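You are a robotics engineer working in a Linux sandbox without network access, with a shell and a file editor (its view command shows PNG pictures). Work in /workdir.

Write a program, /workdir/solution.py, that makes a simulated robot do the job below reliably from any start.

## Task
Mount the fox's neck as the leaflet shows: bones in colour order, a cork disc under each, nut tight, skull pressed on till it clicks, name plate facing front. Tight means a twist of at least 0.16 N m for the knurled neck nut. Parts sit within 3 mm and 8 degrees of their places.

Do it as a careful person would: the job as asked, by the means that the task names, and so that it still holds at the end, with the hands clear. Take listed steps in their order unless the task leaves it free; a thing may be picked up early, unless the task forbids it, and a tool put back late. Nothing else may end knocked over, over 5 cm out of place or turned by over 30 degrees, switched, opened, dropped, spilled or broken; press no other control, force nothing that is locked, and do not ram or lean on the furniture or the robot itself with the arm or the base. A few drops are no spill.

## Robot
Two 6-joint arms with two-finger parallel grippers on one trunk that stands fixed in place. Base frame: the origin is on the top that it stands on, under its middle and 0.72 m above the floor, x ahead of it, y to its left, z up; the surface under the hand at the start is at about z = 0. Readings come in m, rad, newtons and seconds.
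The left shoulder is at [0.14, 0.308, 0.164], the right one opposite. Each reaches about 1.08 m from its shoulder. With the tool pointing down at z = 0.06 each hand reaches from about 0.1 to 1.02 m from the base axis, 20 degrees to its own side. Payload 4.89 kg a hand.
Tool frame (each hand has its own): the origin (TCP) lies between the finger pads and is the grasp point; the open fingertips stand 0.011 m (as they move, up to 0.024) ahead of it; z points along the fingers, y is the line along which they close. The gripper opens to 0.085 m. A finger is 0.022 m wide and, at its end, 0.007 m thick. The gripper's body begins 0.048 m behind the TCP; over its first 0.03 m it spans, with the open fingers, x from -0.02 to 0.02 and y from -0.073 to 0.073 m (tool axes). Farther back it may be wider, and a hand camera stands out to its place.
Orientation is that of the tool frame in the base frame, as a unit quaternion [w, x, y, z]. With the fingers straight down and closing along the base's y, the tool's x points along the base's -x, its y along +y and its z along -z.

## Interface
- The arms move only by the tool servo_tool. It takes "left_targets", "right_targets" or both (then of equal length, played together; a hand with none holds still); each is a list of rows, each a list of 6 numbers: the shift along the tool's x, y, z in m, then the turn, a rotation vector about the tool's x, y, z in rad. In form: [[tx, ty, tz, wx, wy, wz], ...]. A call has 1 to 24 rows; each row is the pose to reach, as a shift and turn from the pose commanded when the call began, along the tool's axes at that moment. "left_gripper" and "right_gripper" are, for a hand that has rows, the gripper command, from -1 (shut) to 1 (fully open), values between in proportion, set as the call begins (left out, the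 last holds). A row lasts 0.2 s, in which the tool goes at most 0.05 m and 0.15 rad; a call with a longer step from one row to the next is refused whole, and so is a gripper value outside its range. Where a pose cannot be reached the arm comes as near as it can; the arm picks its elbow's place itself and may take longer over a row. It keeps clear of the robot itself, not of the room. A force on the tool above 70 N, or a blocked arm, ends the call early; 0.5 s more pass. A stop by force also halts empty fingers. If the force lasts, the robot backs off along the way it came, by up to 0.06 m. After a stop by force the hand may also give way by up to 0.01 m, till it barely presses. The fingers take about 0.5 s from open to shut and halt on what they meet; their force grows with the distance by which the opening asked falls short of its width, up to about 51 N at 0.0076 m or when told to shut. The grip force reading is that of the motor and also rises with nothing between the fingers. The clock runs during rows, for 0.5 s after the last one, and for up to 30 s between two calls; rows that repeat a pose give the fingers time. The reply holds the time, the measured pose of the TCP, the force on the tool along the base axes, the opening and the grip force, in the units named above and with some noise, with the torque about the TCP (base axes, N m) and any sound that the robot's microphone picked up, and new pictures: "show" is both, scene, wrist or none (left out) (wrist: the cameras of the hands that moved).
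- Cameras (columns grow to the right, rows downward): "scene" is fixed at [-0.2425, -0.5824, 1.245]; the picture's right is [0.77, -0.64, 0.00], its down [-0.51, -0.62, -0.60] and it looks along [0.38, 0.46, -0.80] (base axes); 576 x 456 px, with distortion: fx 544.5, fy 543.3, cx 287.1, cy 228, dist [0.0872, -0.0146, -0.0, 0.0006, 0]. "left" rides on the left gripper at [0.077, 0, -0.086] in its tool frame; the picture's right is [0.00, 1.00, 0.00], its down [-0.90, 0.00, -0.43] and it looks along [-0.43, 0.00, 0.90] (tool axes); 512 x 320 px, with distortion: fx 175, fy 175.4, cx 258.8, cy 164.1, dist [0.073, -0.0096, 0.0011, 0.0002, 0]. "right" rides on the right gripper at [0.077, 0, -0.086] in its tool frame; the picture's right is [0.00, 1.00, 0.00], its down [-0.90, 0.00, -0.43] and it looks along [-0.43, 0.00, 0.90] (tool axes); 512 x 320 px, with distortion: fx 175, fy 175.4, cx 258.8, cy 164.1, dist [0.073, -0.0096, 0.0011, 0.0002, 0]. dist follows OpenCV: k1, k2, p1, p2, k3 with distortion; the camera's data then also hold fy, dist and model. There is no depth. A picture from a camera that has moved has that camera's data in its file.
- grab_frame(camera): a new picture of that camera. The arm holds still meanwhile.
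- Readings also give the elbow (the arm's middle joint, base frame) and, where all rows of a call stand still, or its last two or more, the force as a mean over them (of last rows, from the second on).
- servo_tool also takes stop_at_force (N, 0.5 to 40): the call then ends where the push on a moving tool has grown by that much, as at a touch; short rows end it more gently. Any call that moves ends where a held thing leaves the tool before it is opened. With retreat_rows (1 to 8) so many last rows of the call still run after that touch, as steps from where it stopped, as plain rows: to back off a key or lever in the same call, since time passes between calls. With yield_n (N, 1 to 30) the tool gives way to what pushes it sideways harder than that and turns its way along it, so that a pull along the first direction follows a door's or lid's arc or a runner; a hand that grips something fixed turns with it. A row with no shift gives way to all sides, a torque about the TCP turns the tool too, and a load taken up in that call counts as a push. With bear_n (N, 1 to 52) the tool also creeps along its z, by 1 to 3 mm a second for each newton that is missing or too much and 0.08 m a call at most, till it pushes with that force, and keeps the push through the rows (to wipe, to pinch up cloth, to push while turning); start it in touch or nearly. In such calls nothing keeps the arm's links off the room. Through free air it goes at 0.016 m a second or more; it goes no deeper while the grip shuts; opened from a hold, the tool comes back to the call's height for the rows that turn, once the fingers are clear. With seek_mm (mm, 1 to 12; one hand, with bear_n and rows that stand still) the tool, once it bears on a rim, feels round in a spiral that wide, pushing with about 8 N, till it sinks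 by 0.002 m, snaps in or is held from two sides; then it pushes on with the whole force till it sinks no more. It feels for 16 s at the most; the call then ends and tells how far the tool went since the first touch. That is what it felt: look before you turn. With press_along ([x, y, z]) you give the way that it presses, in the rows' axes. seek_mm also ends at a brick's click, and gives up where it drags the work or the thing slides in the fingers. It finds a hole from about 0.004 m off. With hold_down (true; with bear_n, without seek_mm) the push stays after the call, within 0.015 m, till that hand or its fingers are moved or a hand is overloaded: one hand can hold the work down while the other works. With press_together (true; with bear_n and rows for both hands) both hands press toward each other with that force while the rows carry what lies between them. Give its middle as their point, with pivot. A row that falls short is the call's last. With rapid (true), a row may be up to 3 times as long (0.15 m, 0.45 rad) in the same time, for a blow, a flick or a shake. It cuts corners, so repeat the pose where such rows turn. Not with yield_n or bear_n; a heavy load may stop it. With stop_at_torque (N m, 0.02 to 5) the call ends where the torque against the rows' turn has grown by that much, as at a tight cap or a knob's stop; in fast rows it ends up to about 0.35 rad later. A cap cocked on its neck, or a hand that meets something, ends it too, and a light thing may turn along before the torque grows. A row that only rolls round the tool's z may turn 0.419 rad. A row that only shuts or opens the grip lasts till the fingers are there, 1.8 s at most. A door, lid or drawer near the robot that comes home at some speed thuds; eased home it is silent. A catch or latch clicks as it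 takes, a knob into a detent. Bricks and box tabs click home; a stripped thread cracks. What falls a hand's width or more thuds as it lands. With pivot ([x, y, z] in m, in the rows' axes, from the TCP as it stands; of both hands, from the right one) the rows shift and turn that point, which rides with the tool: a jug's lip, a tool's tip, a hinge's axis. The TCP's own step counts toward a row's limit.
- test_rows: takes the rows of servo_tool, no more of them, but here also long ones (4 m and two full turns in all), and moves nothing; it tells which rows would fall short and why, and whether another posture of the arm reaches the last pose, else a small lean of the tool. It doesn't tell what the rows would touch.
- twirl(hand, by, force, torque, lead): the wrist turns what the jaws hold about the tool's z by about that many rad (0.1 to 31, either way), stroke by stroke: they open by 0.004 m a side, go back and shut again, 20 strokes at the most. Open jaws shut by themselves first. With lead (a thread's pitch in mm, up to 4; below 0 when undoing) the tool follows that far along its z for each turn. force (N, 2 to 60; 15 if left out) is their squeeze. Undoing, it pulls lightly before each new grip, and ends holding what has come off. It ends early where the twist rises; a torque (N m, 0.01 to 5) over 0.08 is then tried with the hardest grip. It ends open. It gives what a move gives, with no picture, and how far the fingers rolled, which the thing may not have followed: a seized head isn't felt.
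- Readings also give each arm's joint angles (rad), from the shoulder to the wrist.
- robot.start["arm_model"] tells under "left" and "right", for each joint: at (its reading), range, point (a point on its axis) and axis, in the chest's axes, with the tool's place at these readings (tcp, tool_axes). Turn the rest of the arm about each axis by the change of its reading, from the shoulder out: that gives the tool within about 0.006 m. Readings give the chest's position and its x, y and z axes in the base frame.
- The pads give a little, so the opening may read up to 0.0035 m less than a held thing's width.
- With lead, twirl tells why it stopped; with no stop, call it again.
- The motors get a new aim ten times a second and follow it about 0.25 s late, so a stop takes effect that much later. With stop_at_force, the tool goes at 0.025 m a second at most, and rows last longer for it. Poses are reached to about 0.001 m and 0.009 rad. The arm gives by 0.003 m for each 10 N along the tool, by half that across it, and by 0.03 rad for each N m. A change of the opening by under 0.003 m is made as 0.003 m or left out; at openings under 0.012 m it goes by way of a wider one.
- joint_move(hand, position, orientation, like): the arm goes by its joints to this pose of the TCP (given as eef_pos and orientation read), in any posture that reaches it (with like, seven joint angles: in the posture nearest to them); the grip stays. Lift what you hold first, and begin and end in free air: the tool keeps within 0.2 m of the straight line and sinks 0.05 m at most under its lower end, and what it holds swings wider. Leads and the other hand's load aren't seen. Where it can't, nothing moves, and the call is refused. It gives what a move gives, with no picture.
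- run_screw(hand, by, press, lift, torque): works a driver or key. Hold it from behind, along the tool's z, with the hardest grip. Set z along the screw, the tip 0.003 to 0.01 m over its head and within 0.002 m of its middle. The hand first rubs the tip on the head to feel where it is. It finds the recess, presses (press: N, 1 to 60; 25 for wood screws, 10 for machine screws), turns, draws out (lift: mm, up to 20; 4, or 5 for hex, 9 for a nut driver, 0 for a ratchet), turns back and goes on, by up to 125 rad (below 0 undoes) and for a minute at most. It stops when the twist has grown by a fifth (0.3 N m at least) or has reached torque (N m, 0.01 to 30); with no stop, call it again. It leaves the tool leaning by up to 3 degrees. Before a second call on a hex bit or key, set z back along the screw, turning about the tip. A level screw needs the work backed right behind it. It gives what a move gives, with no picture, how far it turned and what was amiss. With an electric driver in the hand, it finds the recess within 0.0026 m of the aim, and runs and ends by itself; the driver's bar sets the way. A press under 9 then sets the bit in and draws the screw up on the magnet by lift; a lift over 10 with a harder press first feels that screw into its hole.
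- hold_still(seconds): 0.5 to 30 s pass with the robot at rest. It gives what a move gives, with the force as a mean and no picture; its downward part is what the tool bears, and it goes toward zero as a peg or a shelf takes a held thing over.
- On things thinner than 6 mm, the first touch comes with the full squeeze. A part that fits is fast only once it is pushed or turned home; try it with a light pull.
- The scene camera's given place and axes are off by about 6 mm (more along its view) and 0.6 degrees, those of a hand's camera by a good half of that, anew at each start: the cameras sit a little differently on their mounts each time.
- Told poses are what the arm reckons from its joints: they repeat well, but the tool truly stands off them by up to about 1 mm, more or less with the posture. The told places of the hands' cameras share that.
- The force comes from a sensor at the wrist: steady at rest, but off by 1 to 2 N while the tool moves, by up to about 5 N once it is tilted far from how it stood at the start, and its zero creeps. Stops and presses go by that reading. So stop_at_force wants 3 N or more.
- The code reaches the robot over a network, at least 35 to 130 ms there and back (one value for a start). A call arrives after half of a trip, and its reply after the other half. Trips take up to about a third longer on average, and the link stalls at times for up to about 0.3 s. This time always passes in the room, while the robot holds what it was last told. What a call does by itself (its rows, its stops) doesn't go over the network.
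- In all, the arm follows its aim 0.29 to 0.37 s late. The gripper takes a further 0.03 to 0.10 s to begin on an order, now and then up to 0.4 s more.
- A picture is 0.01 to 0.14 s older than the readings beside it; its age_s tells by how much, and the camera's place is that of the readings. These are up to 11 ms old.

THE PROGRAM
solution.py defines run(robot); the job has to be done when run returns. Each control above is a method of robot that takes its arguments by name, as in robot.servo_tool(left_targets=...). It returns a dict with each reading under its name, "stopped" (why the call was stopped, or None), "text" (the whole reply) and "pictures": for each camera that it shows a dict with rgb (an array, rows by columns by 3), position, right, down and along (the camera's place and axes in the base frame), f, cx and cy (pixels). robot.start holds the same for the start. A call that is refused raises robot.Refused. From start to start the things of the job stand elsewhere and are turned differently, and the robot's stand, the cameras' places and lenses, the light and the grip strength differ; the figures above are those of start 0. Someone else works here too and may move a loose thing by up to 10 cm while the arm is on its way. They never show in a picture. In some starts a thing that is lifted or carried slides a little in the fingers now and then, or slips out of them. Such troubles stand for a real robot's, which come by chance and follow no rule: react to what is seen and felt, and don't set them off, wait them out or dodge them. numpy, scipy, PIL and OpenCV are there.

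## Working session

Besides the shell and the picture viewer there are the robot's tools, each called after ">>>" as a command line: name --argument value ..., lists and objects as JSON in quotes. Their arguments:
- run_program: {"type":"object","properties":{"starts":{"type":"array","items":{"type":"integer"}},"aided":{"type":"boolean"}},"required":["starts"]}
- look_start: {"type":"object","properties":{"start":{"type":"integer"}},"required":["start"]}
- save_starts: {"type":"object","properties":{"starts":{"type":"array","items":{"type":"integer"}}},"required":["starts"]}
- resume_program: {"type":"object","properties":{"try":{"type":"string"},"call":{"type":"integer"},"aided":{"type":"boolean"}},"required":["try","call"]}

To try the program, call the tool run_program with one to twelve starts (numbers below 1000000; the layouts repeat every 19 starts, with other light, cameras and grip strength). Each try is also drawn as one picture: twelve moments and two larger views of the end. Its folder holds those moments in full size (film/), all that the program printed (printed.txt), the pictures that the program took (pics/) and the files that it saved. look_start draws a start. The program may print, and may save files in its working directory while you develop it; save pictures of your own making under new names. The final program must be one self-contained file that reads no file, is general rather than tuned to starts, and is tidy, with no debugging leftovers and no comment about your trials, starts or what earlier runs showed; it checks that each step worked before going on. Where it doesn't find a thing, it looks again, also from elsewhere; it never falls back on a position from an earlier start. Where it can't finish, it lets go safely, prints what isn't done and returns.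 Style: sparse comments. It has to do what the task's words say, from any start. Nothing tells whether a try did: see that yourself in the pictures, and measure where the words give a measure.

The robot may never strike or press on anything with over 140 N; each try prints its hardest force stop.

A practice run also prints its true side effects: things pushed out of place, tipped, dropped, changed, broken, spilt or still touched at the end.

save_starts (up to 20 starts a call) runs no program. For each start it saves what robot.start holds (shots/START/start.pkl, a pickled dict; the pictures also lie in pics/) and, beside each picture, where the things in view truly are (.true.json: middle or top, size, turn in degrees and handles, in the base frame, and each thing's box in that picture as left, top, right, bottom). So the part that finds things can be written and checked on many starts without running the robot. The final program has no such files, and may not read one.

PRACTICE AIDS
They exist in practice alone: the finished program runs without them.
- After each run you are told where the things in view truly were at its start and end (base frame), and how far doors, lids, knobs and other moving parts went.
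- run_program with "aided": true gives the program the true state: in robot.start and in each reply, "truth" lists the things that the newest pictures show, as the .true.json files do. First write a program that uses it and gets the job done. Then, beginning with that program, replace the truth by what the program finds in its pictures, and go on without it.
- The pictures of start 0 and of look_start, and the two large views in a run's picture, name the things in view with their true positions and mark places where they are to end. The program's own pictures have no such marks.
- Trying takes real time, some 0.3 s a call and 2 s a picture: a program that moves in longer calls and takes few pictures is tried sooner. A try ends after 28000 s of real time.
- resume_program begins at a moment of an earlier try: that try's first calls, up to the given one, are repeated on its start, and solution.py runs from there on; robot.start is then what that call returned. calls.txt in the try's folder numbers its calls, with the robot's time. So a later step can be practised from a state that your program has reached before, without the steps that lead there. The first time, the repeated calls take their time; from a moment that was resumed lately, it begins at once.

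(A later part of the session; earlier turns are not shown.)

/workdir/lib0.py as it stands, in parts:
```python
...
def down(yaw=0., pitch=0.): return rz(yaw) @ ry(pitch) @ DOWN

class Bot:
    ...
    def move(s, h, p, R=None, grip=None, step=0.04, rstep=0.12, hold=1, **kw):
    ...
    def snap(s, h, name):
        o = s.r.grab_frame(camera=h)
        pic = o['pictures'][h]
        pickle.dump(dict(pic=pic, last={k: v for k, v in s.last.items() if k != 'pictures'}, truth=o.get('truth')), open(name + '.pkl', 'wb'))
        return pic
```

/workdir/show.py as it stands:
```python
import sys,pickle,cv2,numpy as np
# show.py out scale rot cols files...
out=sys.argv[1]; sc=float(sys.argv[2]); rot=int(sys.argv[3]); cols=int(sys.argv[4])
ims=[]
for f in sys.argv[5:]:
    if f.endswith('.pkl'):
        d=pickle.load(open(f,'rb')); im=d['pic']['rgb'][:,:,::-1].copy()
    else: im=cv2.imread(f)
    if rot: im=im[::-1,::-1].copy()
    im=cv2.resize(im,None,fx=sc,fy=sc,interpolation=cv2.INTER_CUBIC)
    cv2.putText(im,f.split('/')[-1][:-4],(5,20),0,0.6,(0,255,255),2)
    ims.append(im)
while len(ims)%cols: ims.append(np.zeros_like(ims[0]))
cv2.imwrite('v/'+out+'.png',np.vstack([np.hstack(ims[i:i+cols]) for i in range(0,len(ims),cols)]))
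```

View /workdir/v/leaf.png

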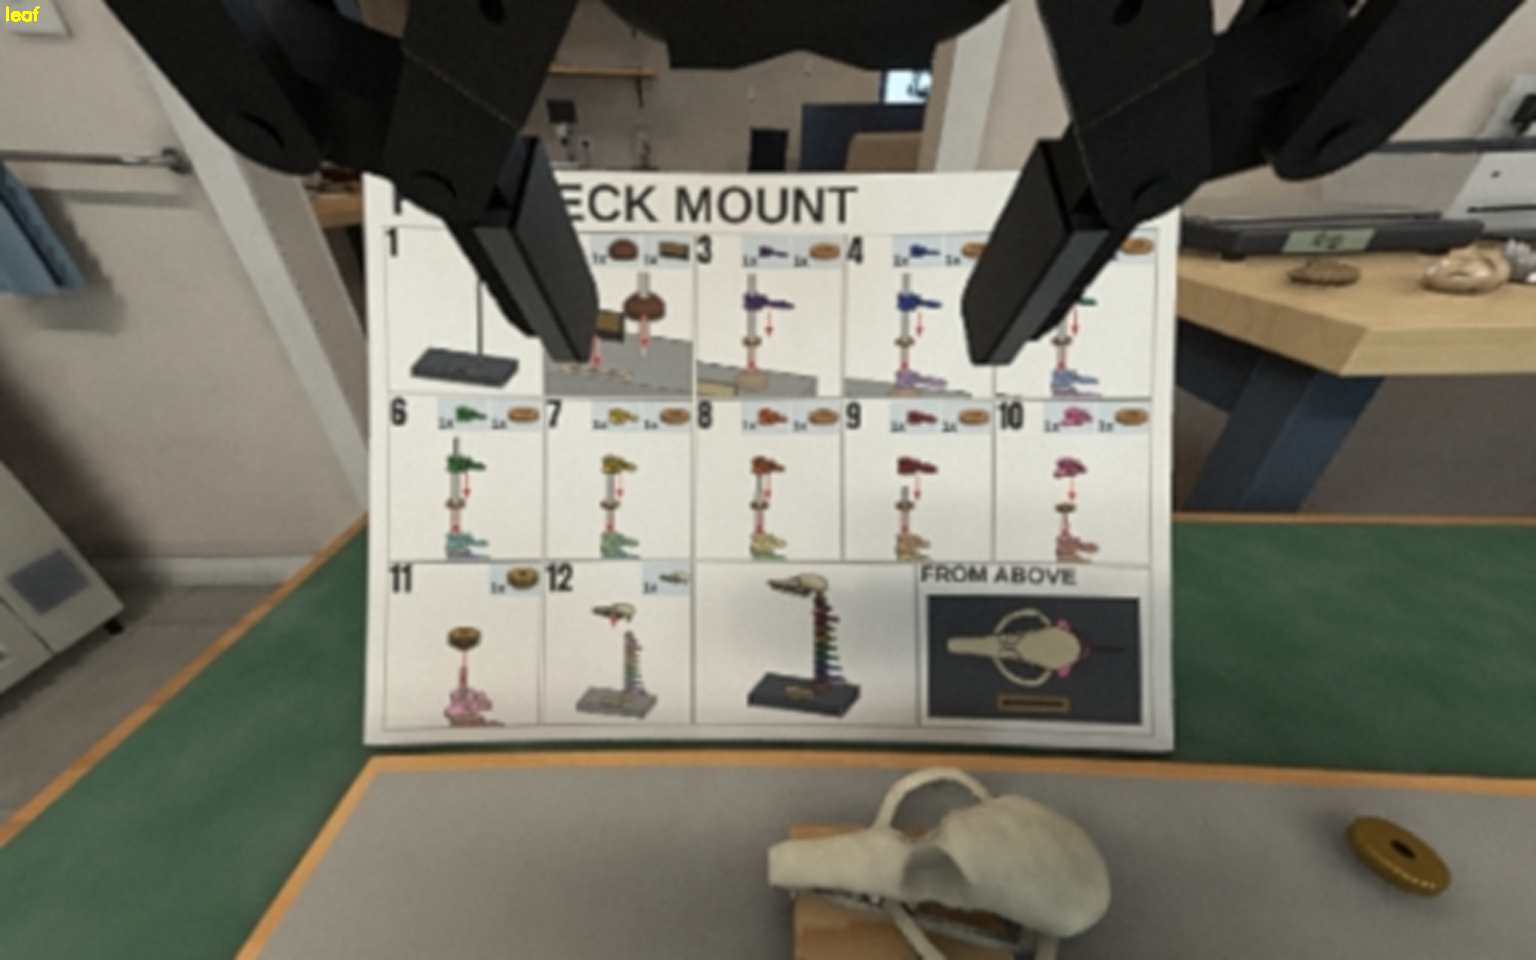

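View /workdir/v/leafs.png

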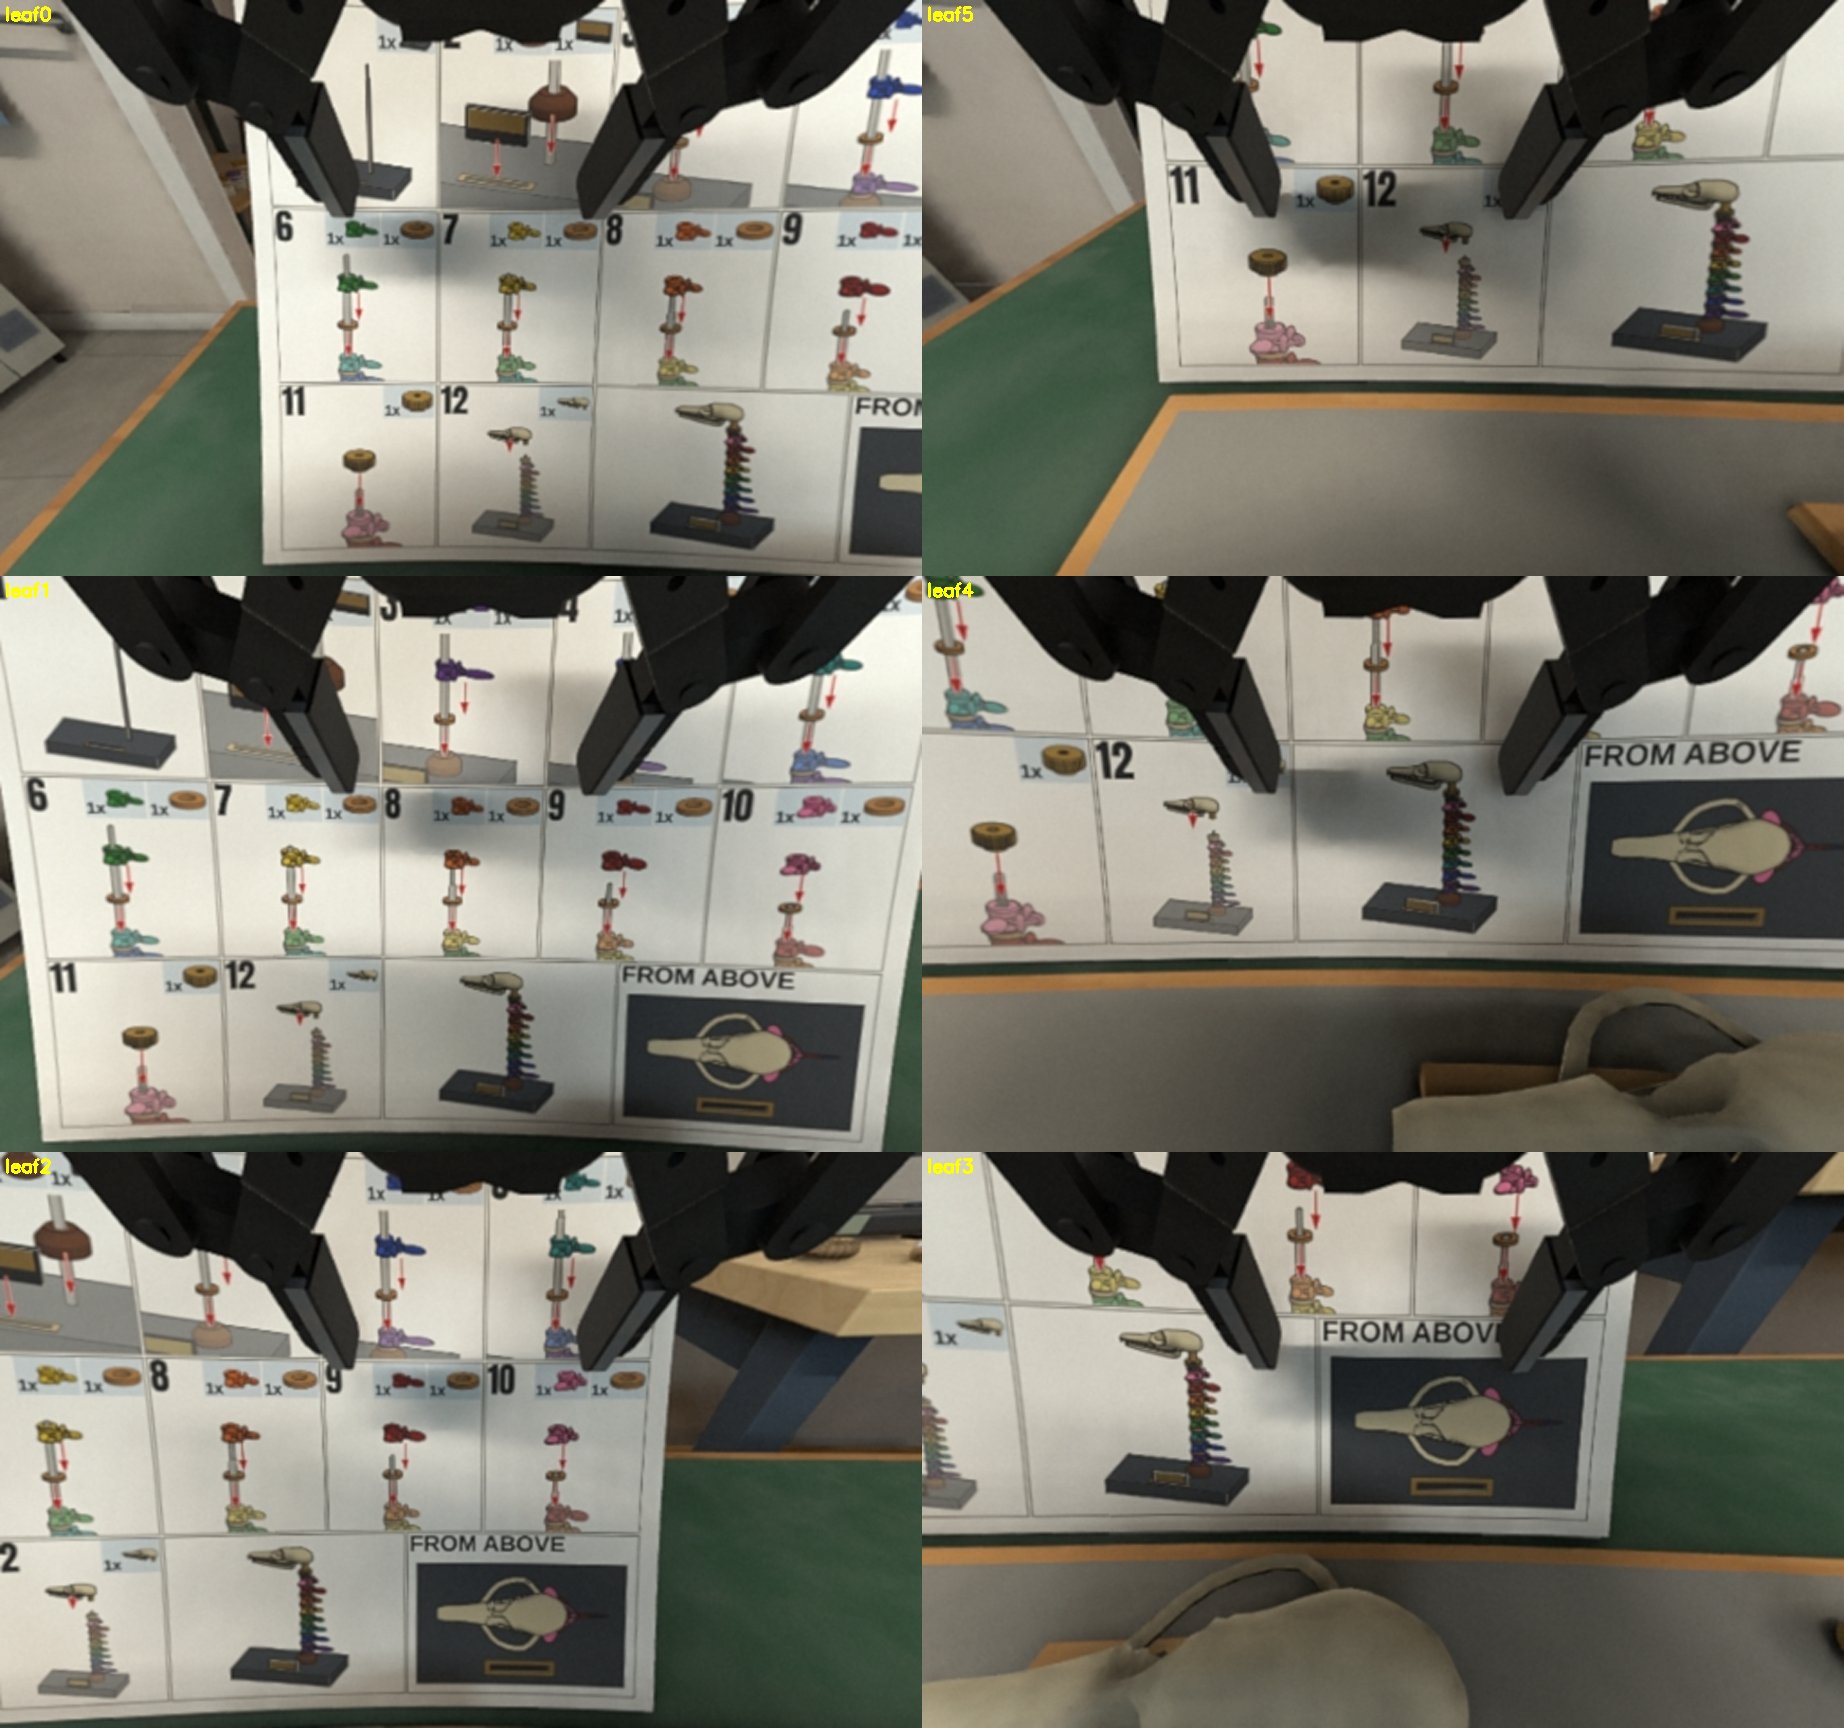

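```bash
cd /workdir; D=runs/002_start0; python3 show.py a 1.8 1 2 $D/bones_top.pkl $D/bones_low.pkl $D/red.pkl $D/nut.pkl $D/rod.pkl $D/rod2.pkl;  python3 show.py b 1.8 1 2 $D/skull.pkl $D/discs.pkl $D/collar.pkl $D/plate.pkl
```

```text
(no output)
```

View /workdir/v/a.png

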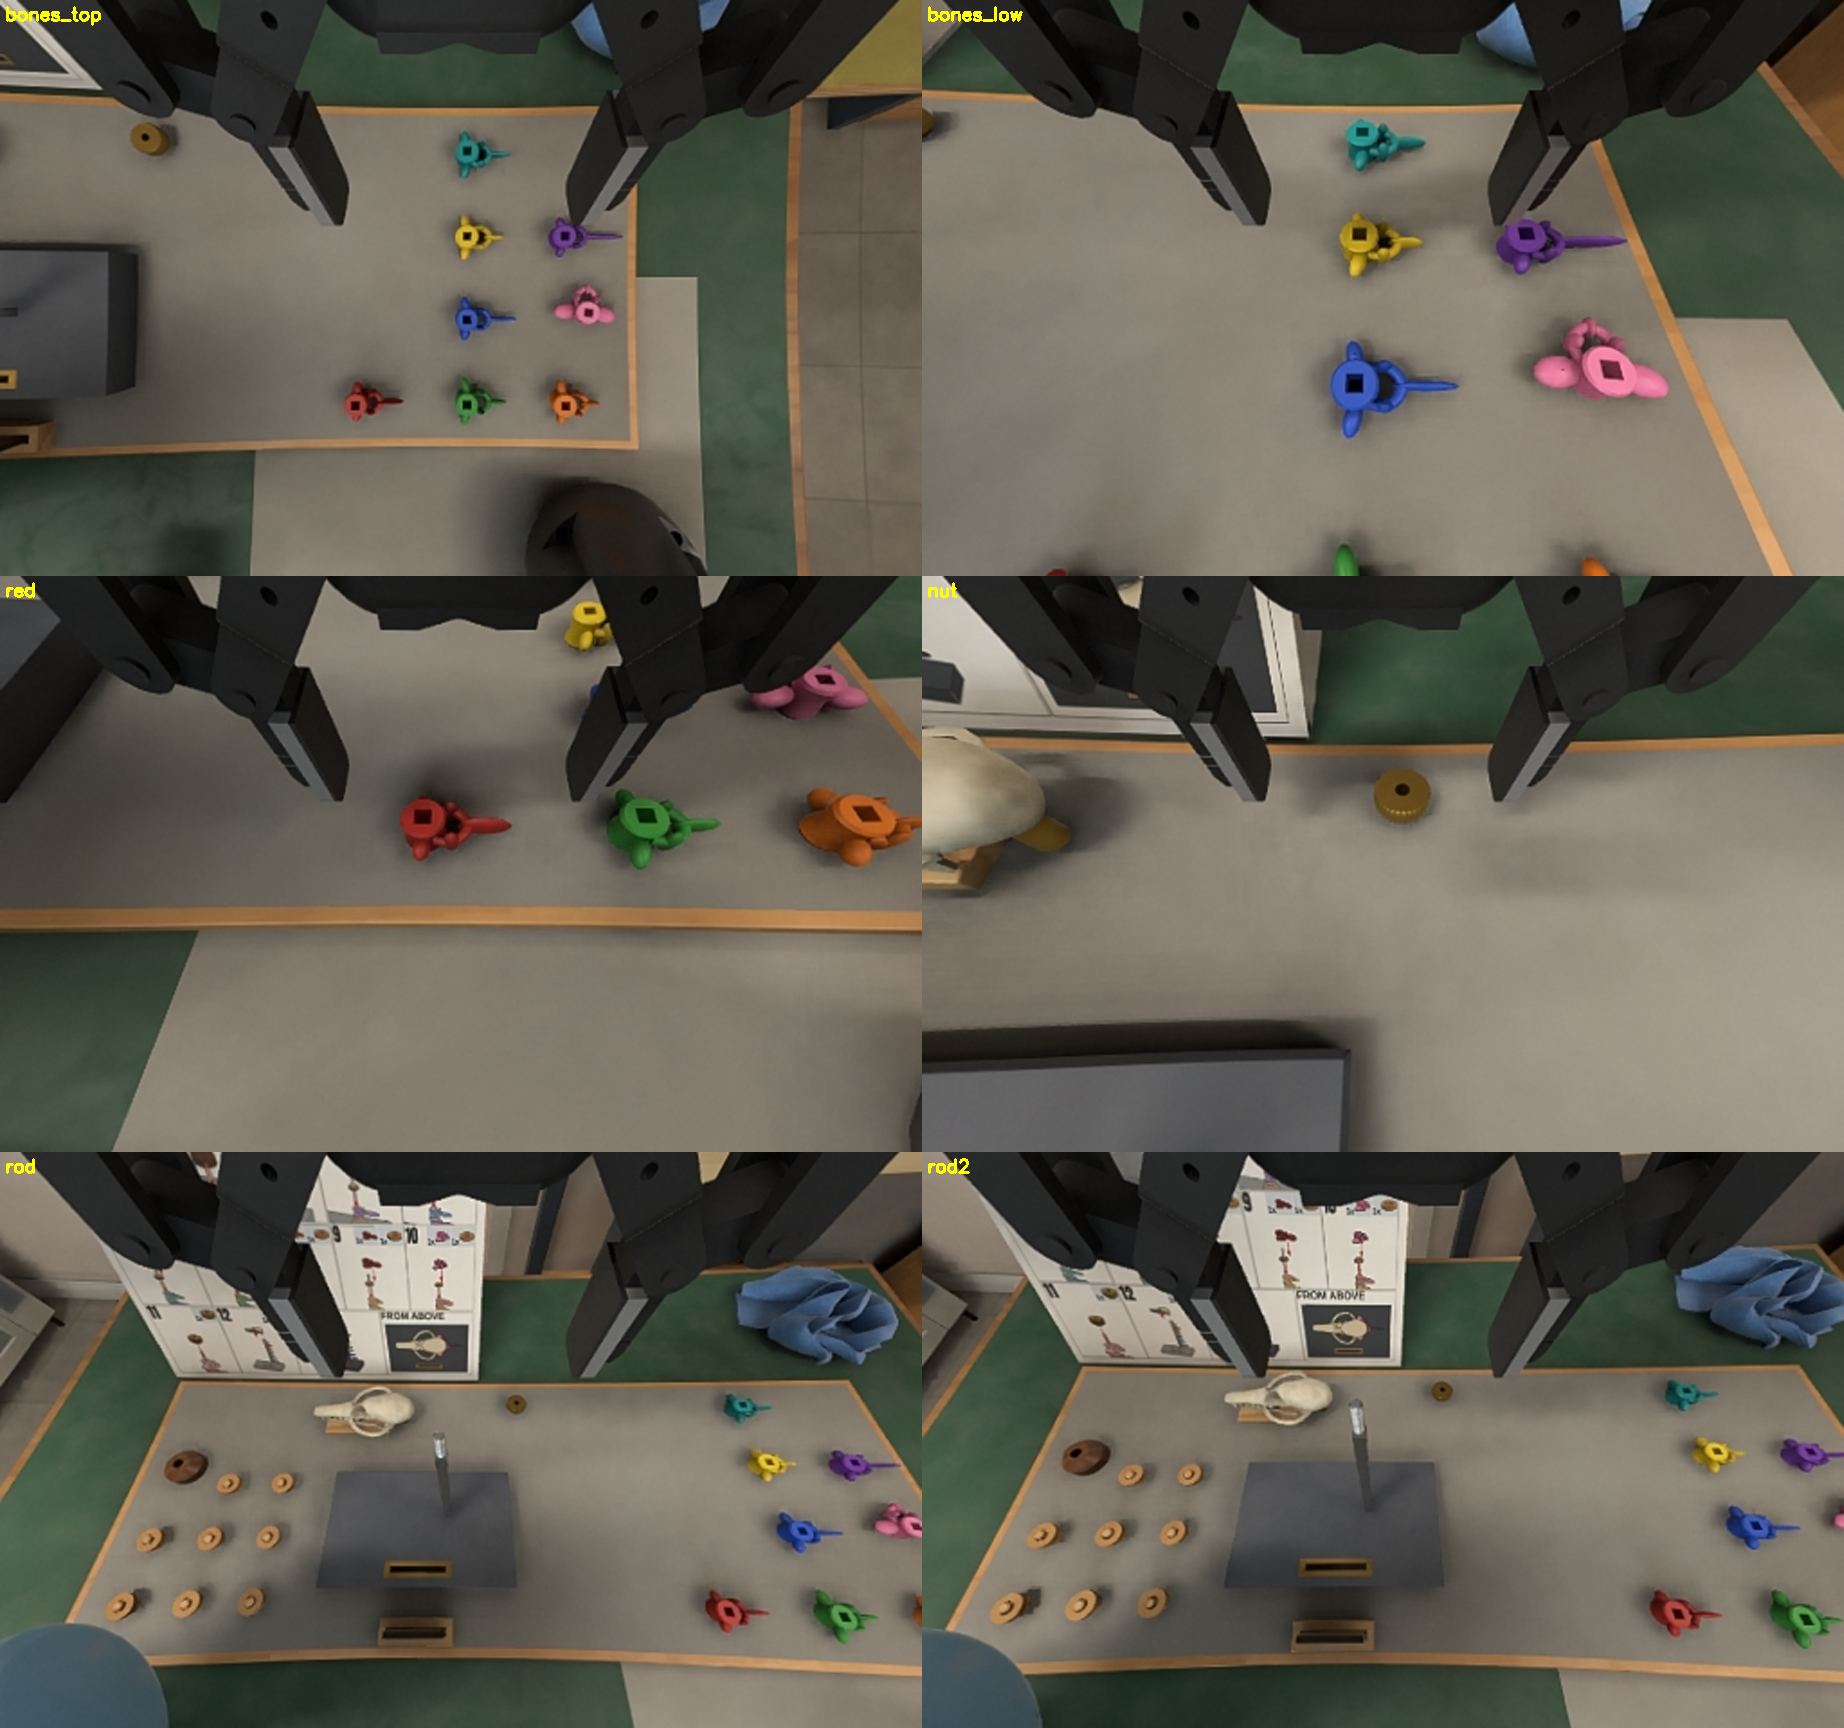

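View /workdir/v/b.png

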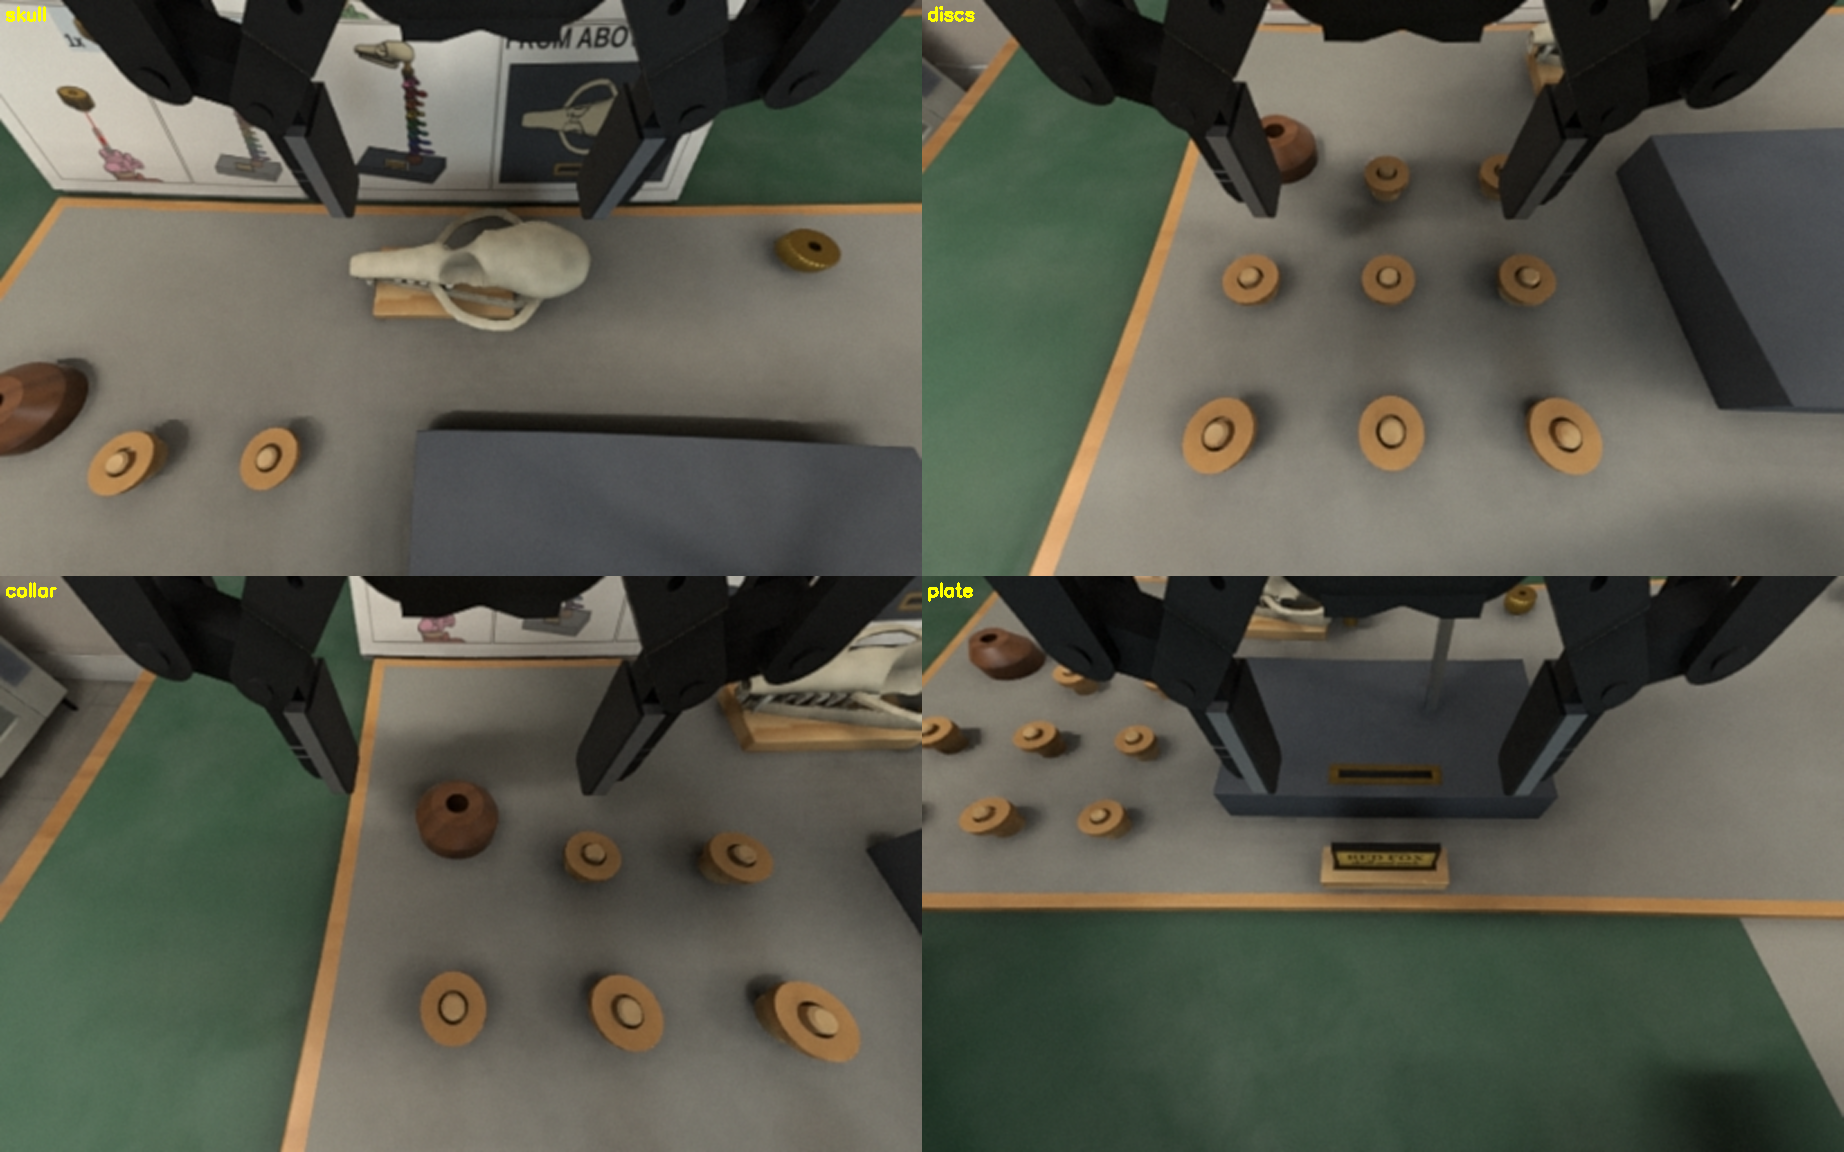

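```bash
cd /workdir; python3 - <<'EOF'
import pickle,glob
for f in sorted(glob.glob('runs/002_start0/*.pkl')):
    d=pickle.load(open(f,'rb'))
    t=d['truth']
    if isinstance(t,dict): t=t['things']
    print(f, [x['name'].split()[0] for x in t] if t else t)
d=pickle.load(open('runs/002_start0/bones_low.pkl','rb'))
print(d['truth'])
EOF
cat > body.py <<'EOF'
CAM = np.array([0.077, 0, -0.086])
def run(robot):
    b = Bot(robot)
    L, R = 'left', 'right'
    def camto(h, c, Rm, name):
        b.move(h, np.array(c) - Rm @ CAM, Rm); b.snap(h, name)
    # look at the left gripper from the side with the right camera
    b.move(R, [0.42, -0.2, 0.33], down())
    b.move(L, [0.36, 0.3, 0.36], down())
    b.move(L, [0.36, 0.1, 0.33], down())
    camto(R, [0.33, -0.22, 0.36], down(np.pi/2, -1.1), 'g_side')
    b.move(L, [0.36, 0.1, 0.33], down(), grip=-0.45, hold=4)
    b.snap(R, 'g_side2'); print(b.last['left_gripper_width'])
    b.move(L, [0.36, 0.1, 0.33], down(-np.pi/2)); b.snap(R, 'g_back')
    b.move(L, [0.36, 0.1, 0.33], down(np.pi/2)); b.snap(R, 'g_front')
    b.move(L, [0.36, 0.4, 0.33], down(), grip=1)
    camto(R, [0.31, -0.02, 0.27], down(np.pi/2, -0.9), 'rodside0')
    print(b.last['text'])
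    camto(R, [0.31, 0.035, 0.245], down(np.pi/2, -0.9), 'rodside1')
    camto(R, [0.31, -0.1, 0.25], down(np.pi/2, -0.9), 'rodside2')
    camto(R, [0.31, -0.1, 0.10], down(np.pi/2, -0.7), 'rodside3')
    b.move(R, [0.31, -0.05, 0.3], down())
    camto(R, [0.30, 0.08, 0.37], down(), 'rodtop0')
    b.move(R, [0.377, 0.08, 0.3], down())
    camto(R, [0.30, 0.08, 0.29], down(), 'rodtop1')
    camto(R, [0.30, 0.08, 0.39], down(), 'rodtop2')
    b.move(R, [0.35, -0.2, 0.3], down())
    for nm, (x, y) in dict(red=(0.215, -0.206), green=(0.215, -0.303), orange=(0.215, -0.389), pink=(0.291, -0.386), blue=(0.291, -0.308), yellow=(0.367, -0.302), purple=(0.367, -0.401), teal=(0.443, -0.305)).items():
        camto(R, [x, y, 0.09], down(0, 0.3 - 0.6), 'top_' + nm) if False else None
        camto(R, [x - 0.02, y, 0.10], down(0, -0.25), 'top_' + nm)
    b.move(R, [0.35, -0.2, 0.3], down())
EOF
cat lib0.py body.py > solution.py
```

```text
runs/002_start0/bones_low.pkl ['slate', 'wooden', 'cork', 'purple', 'cork', 'blue', 'teal', 'cork', 'green', 'cork', 'yellow', 'cork', 'orange', 'cork', 'red', 'cork']
runs/002_start0/bones_top.pkl ['slate', 'wooden', 'cork', 'purple', 'cork', 'blue', 'teal', 'cork', 'green', 'cork', 'yellow', 'cork', 'orange', 'cork', 'red', 'cork']
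runs/002_start0/collar.pkl ['slate', 'wooden', 'cork', 'purple', 'cork', 'blue', 'cork', 'teal', 'cork', 'green', 'cork', 'yellow', 'cork', 'orange', 'cork', 'red']
runs/002_start0/discs.pkl ['slate', 'wooden', 'cork', 'purple', 'cork', 'blue', 'cork', 'teal', 'cork', 'green', 'cork', 'yellow', 'cork', 'orange', 'cork', 'red']
runs/002_start0/leaf.pkl ['slate', 'wooden', 'cork', 'purple', 'cork', 'blue', 'cork', 'teal', 'cork', 'green', 'cork', 'yellow', 'cork', 'orange', 'cork', 'red']
runs/002_start0/leaf0.pkl ['slate', 'wooden', 'cork', 'purple', 'cork', 'blue', 'cork', 'teal', 'cork', 'green', 'cork', 'yellow', 'cork', 'orange', 'cork', 'red']
runs/002_start0/leaf1.pkl ['slate', 'wooden', 'cork', 'purple', 'cork', 'blue', 'cork', 'teal', 'cork', 'green', 'cork', 'yellow', 'cork', 'orange', 'cork', 'red']
runs/002_start0/leaf2.pkl ['slate', 'wooden', 'cork', 'purple', 'cork', 'blue', 'cork', 'teal', 'cork', 'green', 'cork', 'yellow', 'cork', 'orange', 'cork', 'red']
runs/002_start0/leaf3.pkl ['slate', 'wooden', 'cork', 'purple', 'cork', 'blue', 'cork', 'teal', 'cork', 'green', 'cork', 'yellow', 'cork', 'orange', 'cork', 'red']
runs/002_start0/leaf4.pkl ['slate', 'wooden', 'cork', 'purple', 'cork', 'blue', 'cork', 'teal', 'cork', 'green', 'cork', 'yellow', 'cork', 'orange', 'cork', 'red']
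runs/002_start0/leaf5.pkl ['slate', 'wooden', 'cork', 'purple', 'cork', 'blue', 'cork', 'teal', 'cork', 'green', 'cork', 'yellow', 'cork', 'orange', 'cork', 'red']
runs/002_start0/nut.pkl ['slate', 'wooden', 'cork', 'purple', 'cork', 'blue', 'teal', 'cork', 'green', 'cork', 'yellow', 'cork', 'orange', 'cork', 'red', 'cork']
runs/002_start0/plate.pkl ['slate', 'wooden', 'cork', 'purple', 'cork', 'blue', 'cork', 'teal', 'cork', 'green', 'cork', 'yellow', 'cork', 'orange', 'cork', 'red']
runs/002_start0/red.pkl ['slate', 'wooden', 'cork', 'purple', 'cork', 'blue', 'teal', 'cork', 'green', 'cork', 'yellow', 'cork', 'orange', 'cork', 'red', 'cork']
runs/002_start0/rod.pkl ['slate', 'wooden', 'cork', 'purple', 'cork', 'blue', 'cork', 'teal', 'cork', 'green', 'cork', 'yellow', 'cork', 'orange', 'cork', 'red']
runs/002_start0/rod2.pkl ['slate', 'wooden', 'cork', 'purple', 'cork', 'blue', 'cork', 'teal', 'cork', 'green', 'cork', 'yellow', 'cork', 'orange', 'cork', 'red']
runs/002_start0/skull.pkl ['slate', 'wooden', 'cork', 'purple', 'cork', 'blue', 'cork', 'teal', 'cork', 'green', 'cork', 'yellow', 'cork', 'orange', 'cork', 'red']
runs/002_start0/thing.pkl ['slate', 'wooden', 'cork', 'purple', 'cork', 'blue', 'teal', 'cork', 'green', 'cork', 'yellow', 'cork', 'orange', 'cork', 'red', 'cork']
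[{'name': 'slate plinth', 'centre': [0.29, 0.11, 0.126], 'size': [0.2, 0.12, 0.233], 'yaw': -90.0, 'tilt': 0, 'foot_top_z': [0.009, 0.242]}, {'name': 'wooden collar', 'centre': [0.363, 0.394, 0.018], 'size': [0.04, 0.038, 0.018], 'yaw': -58.0, 'tilt': 0, 'foot_top_z': [0.009, 0.027]}, {'name': 'cork disc', 'centre': [0.22, 0.275, 0.02], 'size': [0.024, 0.024, 0.004], 'yaw': -90.0, 'tilt': 0, 'foot_top_z': [0.018, 0.022]}, {'name': 'purple neck bone', 'centre': [0.367, -0.401, 0.018], 'size': [0.066, 0.038, 0.017], 'yaw': -90.0, 'tilt': 0, 'foot_top_z': [0.009, 0.026]}, {'name': 'cork disc', 'centre': [0.22, 0.335, 0.02], 'size': [0.024, 0.024, 0.004], 'yaw': -90.0, 'tilt': 0, 'foot_top_z': [0.018, 0.022]}, {'name': 'blue neck bone', 'centre': [0.291, -0.308, 0.018], 'size': [0.057, 0.042, 0.017], 'yaw': -90.0, 'tilt': 0, 'foot_top_z': [0.009, 0.026]}, {'name': 'teal neck bone', 'centre': [0.443, -0.305, 0.018], 'size': [0.051, 0.044, 0.017], 'yaw': -90.0, 'tilt': 0, 'foot_top_z': [0.009, 0.026]}, {'name': 'cork disc', 'centre': [0.28, 0.275, 0.02], 'size': [0.024, 0.024, 0.004], 'yaw': -90.0, 'tilt': 0, 'foot_top_z': [0.018, 0.022]}, {'name': 'green neck bone', 'centre': [0.215, -0.303, 0.018], 'size': [0.047, 0.044, 0.017], 'yaw': -90.0, 'tilt': 0, 'foot_top_z': [0.009, 0.026]}, {'name': 'cork disc', 'centre': [0.28, 0.335, 0.02], 'size': [0.024, 0.024, 0.004], 'yaw': -90.0, 'tilt': 0, 'foot_top_z': [0.018, 0.022]}, {'name': 'yellow neck bone', 'centre': [0.367, -0.302, 0.018], 'size': [0.045, 0.042, 0.017], 'yaw': -90.0, 'tilt': 0, 'foot_top_z': [0.009, 0.026]}, {'name': 'cork disc', 'centre': [0.28, 0.395, 0.02], 'size': [0.024, 0.024, 0.004], 'yaw': -90.0, 'tilt': 0, 'foot_top_z': [0.018, 0.022]}, {'name': 'orange neck bone', 'centre': [0.215, -0.389, 0.018], 'size':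 [0.043, 0.04, 0.017], 'yaw': -90.0, 'tilt': 0, 'foot_top_z': [0.009, 0.026]}, {'name': 'cork disc', 'centre': [0.34, 0.275, 0.02], 'size': [0.024, 0.024, 0.004], 'yaw': -90.0, 'tilt': 0, 'foot_top_z': [0.018, 0.022]}, {'name': 'red neck bone', 'centre': [0.215, -0.206, 0.018], 'size': [0.052, 0.036, 0.017], 'yaw': -90.0, 'tilt': 0, 'foot_top_z': [0.009, 0.026]}, {'name': 'cork disc', 'centre': [0.34, 0.335, 0.02], 'size': [0.024, 0.024, 0.004], 'yaw': -90.0, 'tilt': 0, 'foot_top_z': [0.018, 0.022]}]
```

>>> run_program --starts '[0]' --aided true

```text
start 0: the program ran to its end; ended at 54 s after 47 calls; force stops 5, the hardest at 108 N; side effects: none; picture: runs/003_start0/film.png
truly, at the start (base frame, m): slate plinth middle [0.29, 0.11, 0.126], turned -90.0 degrees; wooden collar middle [0.363, 0.394, 0.018], turned -58.0 degrees; cork disc middle [0.22, 0.275, 0.02], turned -90.0 degrees; purple neck bone middle [0.367, -0.401, 0.018], turned -90.0 degrees; cork disc middle [0.22, 0.335, 0.02], turned -90.0 degrees; blue neck bone middle [0.291, -0.308, 0.018], turned -90.0 degrees; teal neck bone middle [0.443, -0.305, 0.018], turned -90.0 degrees; cork disc middle [0.28, 0.275, 0.02], turned -90.0 degrees; green neck bone middle [0.215, -0.303, 0.018], turned -90.0 degrees; cork disc middle [0.28, 0.335, 0.02], turned -90.0 degrees; yellow neck bone middle [0.367, -0.302, 0.018], turned -90.0 degrees; cork disc middle [0.28, 0.395, 0.02], turned -90.0 degrees; orange neck bone middle [0.215, -0.389, 0.018], turned -90.0 degrees; cork disc middle [0.34, 0.275, 0.02], turned -90.0 degrees; red neck bone middle [0.215, -0.206, 0.018], turned -90.0 degrees; cork disc middle [0.34, 0.335, 0.02], turned -90.0 degrees
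truly, at the end (base frame, m): slate plinth middle [0.29, 0.11, 0.126], turned -90.0 degrees; wooden collar middle [0.363, 0.394, 0.018], turned -58.0 degrees; cork disc middle [0.22, 0.275, 0.02], turned -90.0 degrees; purple neck bone middle [0.367, -0.401, 0.018], turned -90.0 degrees; cork disc middle [0.22, 0.335, 0.02], turned -90.0 degrees; blue neck bone middle [0.291, -0.309, 0.018], turned -94.0 degrees; cork disc middle [0.22, 0.395, 0.02], turned -90.0 degrees; teal neck bone middle [0.447, -0.38, 0.018], turned -88.0 degrees; cork disc middle [0.28, 0.275, 0.02], turned -90.0 degrees; green neck bone middle [0.215, -0.303, 0.018], turned -90.0 degrees; cork disc middle [0.28, 0.335, 0.02], turned -90.0 degrees; yellow neck bone middle [0.372, -0.301, 0.018], turned -85.0 degrees; cork disc middle [0.28, 0.395, 0.02], turned -90.0 degrees; orange neck bone middle [0.215, -0.389, 0.018], turned -90.0 degrees; cork disc middle [0.34, 0.275, 0.02], turned -90.0 degrees; red neck bone middle [0.215, -0.206, 0.018], turned -90.0 degrees
0.0235
time_s: 24.7
left_eef_pos: [0.3576, 0.1061, 0.3243]
left_orientation: [-0.003, 0.973, -0.229, 0.005]
left_contact_force: [-4.6, 31.3, -12.0]
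left_wrist_torque: [-0.48, -0.42, -1.28]
left_gripper_width: 0.0823
left_grip_force: 0.0
left_joint angles: [0.503, -0.194, 0.0, 1.803, 1.618, 1.581, -3.101]
left_elbow: [-0.0151, 0.453, 0.5811]
right_eef_pos: [0.3112, 0.0863, 0.2839]
right_orientation: [0.333, -0.626, 0.627, 0.323]
right_contact_force: [7.2, -34.2, 14.1]
right_wrist_torque: [2.1, 0.33, 0.18]
right_gripper_width: 0.0857
right_grip_force: 2.6
right_joint angles: [0.546, -0.065, 0.0, 2.251, 2.841, 0.803, -0.75]
right_elbow: [0.0329, -0.4281, 0.5881]
right joints allow a turn about the tool's z of: [3.665, -2.269]
chest position: [-0.0001, 0.0, 0.164]
chest axes: [[1.0, 0.0001, 0.0], [-0.0001, 1.0, 0.0], [0.0, 0.0, 1.0]]
stopped stopped in row 3 (right hand): the force on the tool passed its limit at 108 N (the readings are from after the stop) (hand on the other arm); the commanded pose is now the measured one
stopped stopped in row 4 (left hand): the force on the tool passed its limit at 97 N (the readings are from after the stop) (hand on the other arm); the commanded pose is now the measured one
stopped stopped in row 3 (left hand): the force on the tool passed its limit at 98 N (the readings are from after the stop) (hand on the other arm); the commanded pose is now the measured one
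stopped stopped in row 4 (left hand): the force on the tool passed its limit at 82 N (the readings are from after the stop) (hand on the other arm); the commanded pose is now the measured one
stopped stopped in row 3 (left hand): the force on the tool passed its limit at 85 N (the readings are from after the stop) (hand on the other arm); the commanded pose is now the measured one
```

```bash
cd /workdir; D=runs/003_start0; cat $D/printed.txt | grep -v "^left_\|^right_\|^chest"; python3 show.py a 1.8 1 2 $D/g_side.pkl $D/g_side2.pkl $D/g_back.pkl $D/g_front.pkl $D/rodside0.pkl $D/rodside1.pkl;  python3 show.py b 1.8 1 2 $D/rodside2.pkl $D/rodside3.pkl $D/rodtop0.pkl $D/rodtop1.pkl $D/top_red.pkl $D/top_pink.pkl
```

```text
0.0235
time_s: 24.7
right joints allow a turn about the tool's z of: [3.665, -2.269]
stopped stopped in row 3 (right hand): the force on the tool passed its limit at 108 N (the readings are from after the stop) (hand on the other arm); the commanded pose is now the measured one
stopped stopped in row 4 (left hand): the force on the tool passed its limit at 97 N (the readings are from after the stop) (hand on the other arm); the commanded pose is now the measured one
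stopped stopped in row 3 (left hand): the force on the tool passed its limit at 98 N (the readings are from after the stop) (hand on the other arm); the commanded pose is now the measured one
stopped stopped in row 4 (left hand): the force on the tool passed its limit at 82 N (the readings are from after the stop) (hand on the other arm); the commanded pose is now the measured one
stopped stopped in row 3 (left hand): the force on the tool passed its limit at 85 N (the readings are from after the stop) (hand on the other arm); the commanded pose is now the measured one
```

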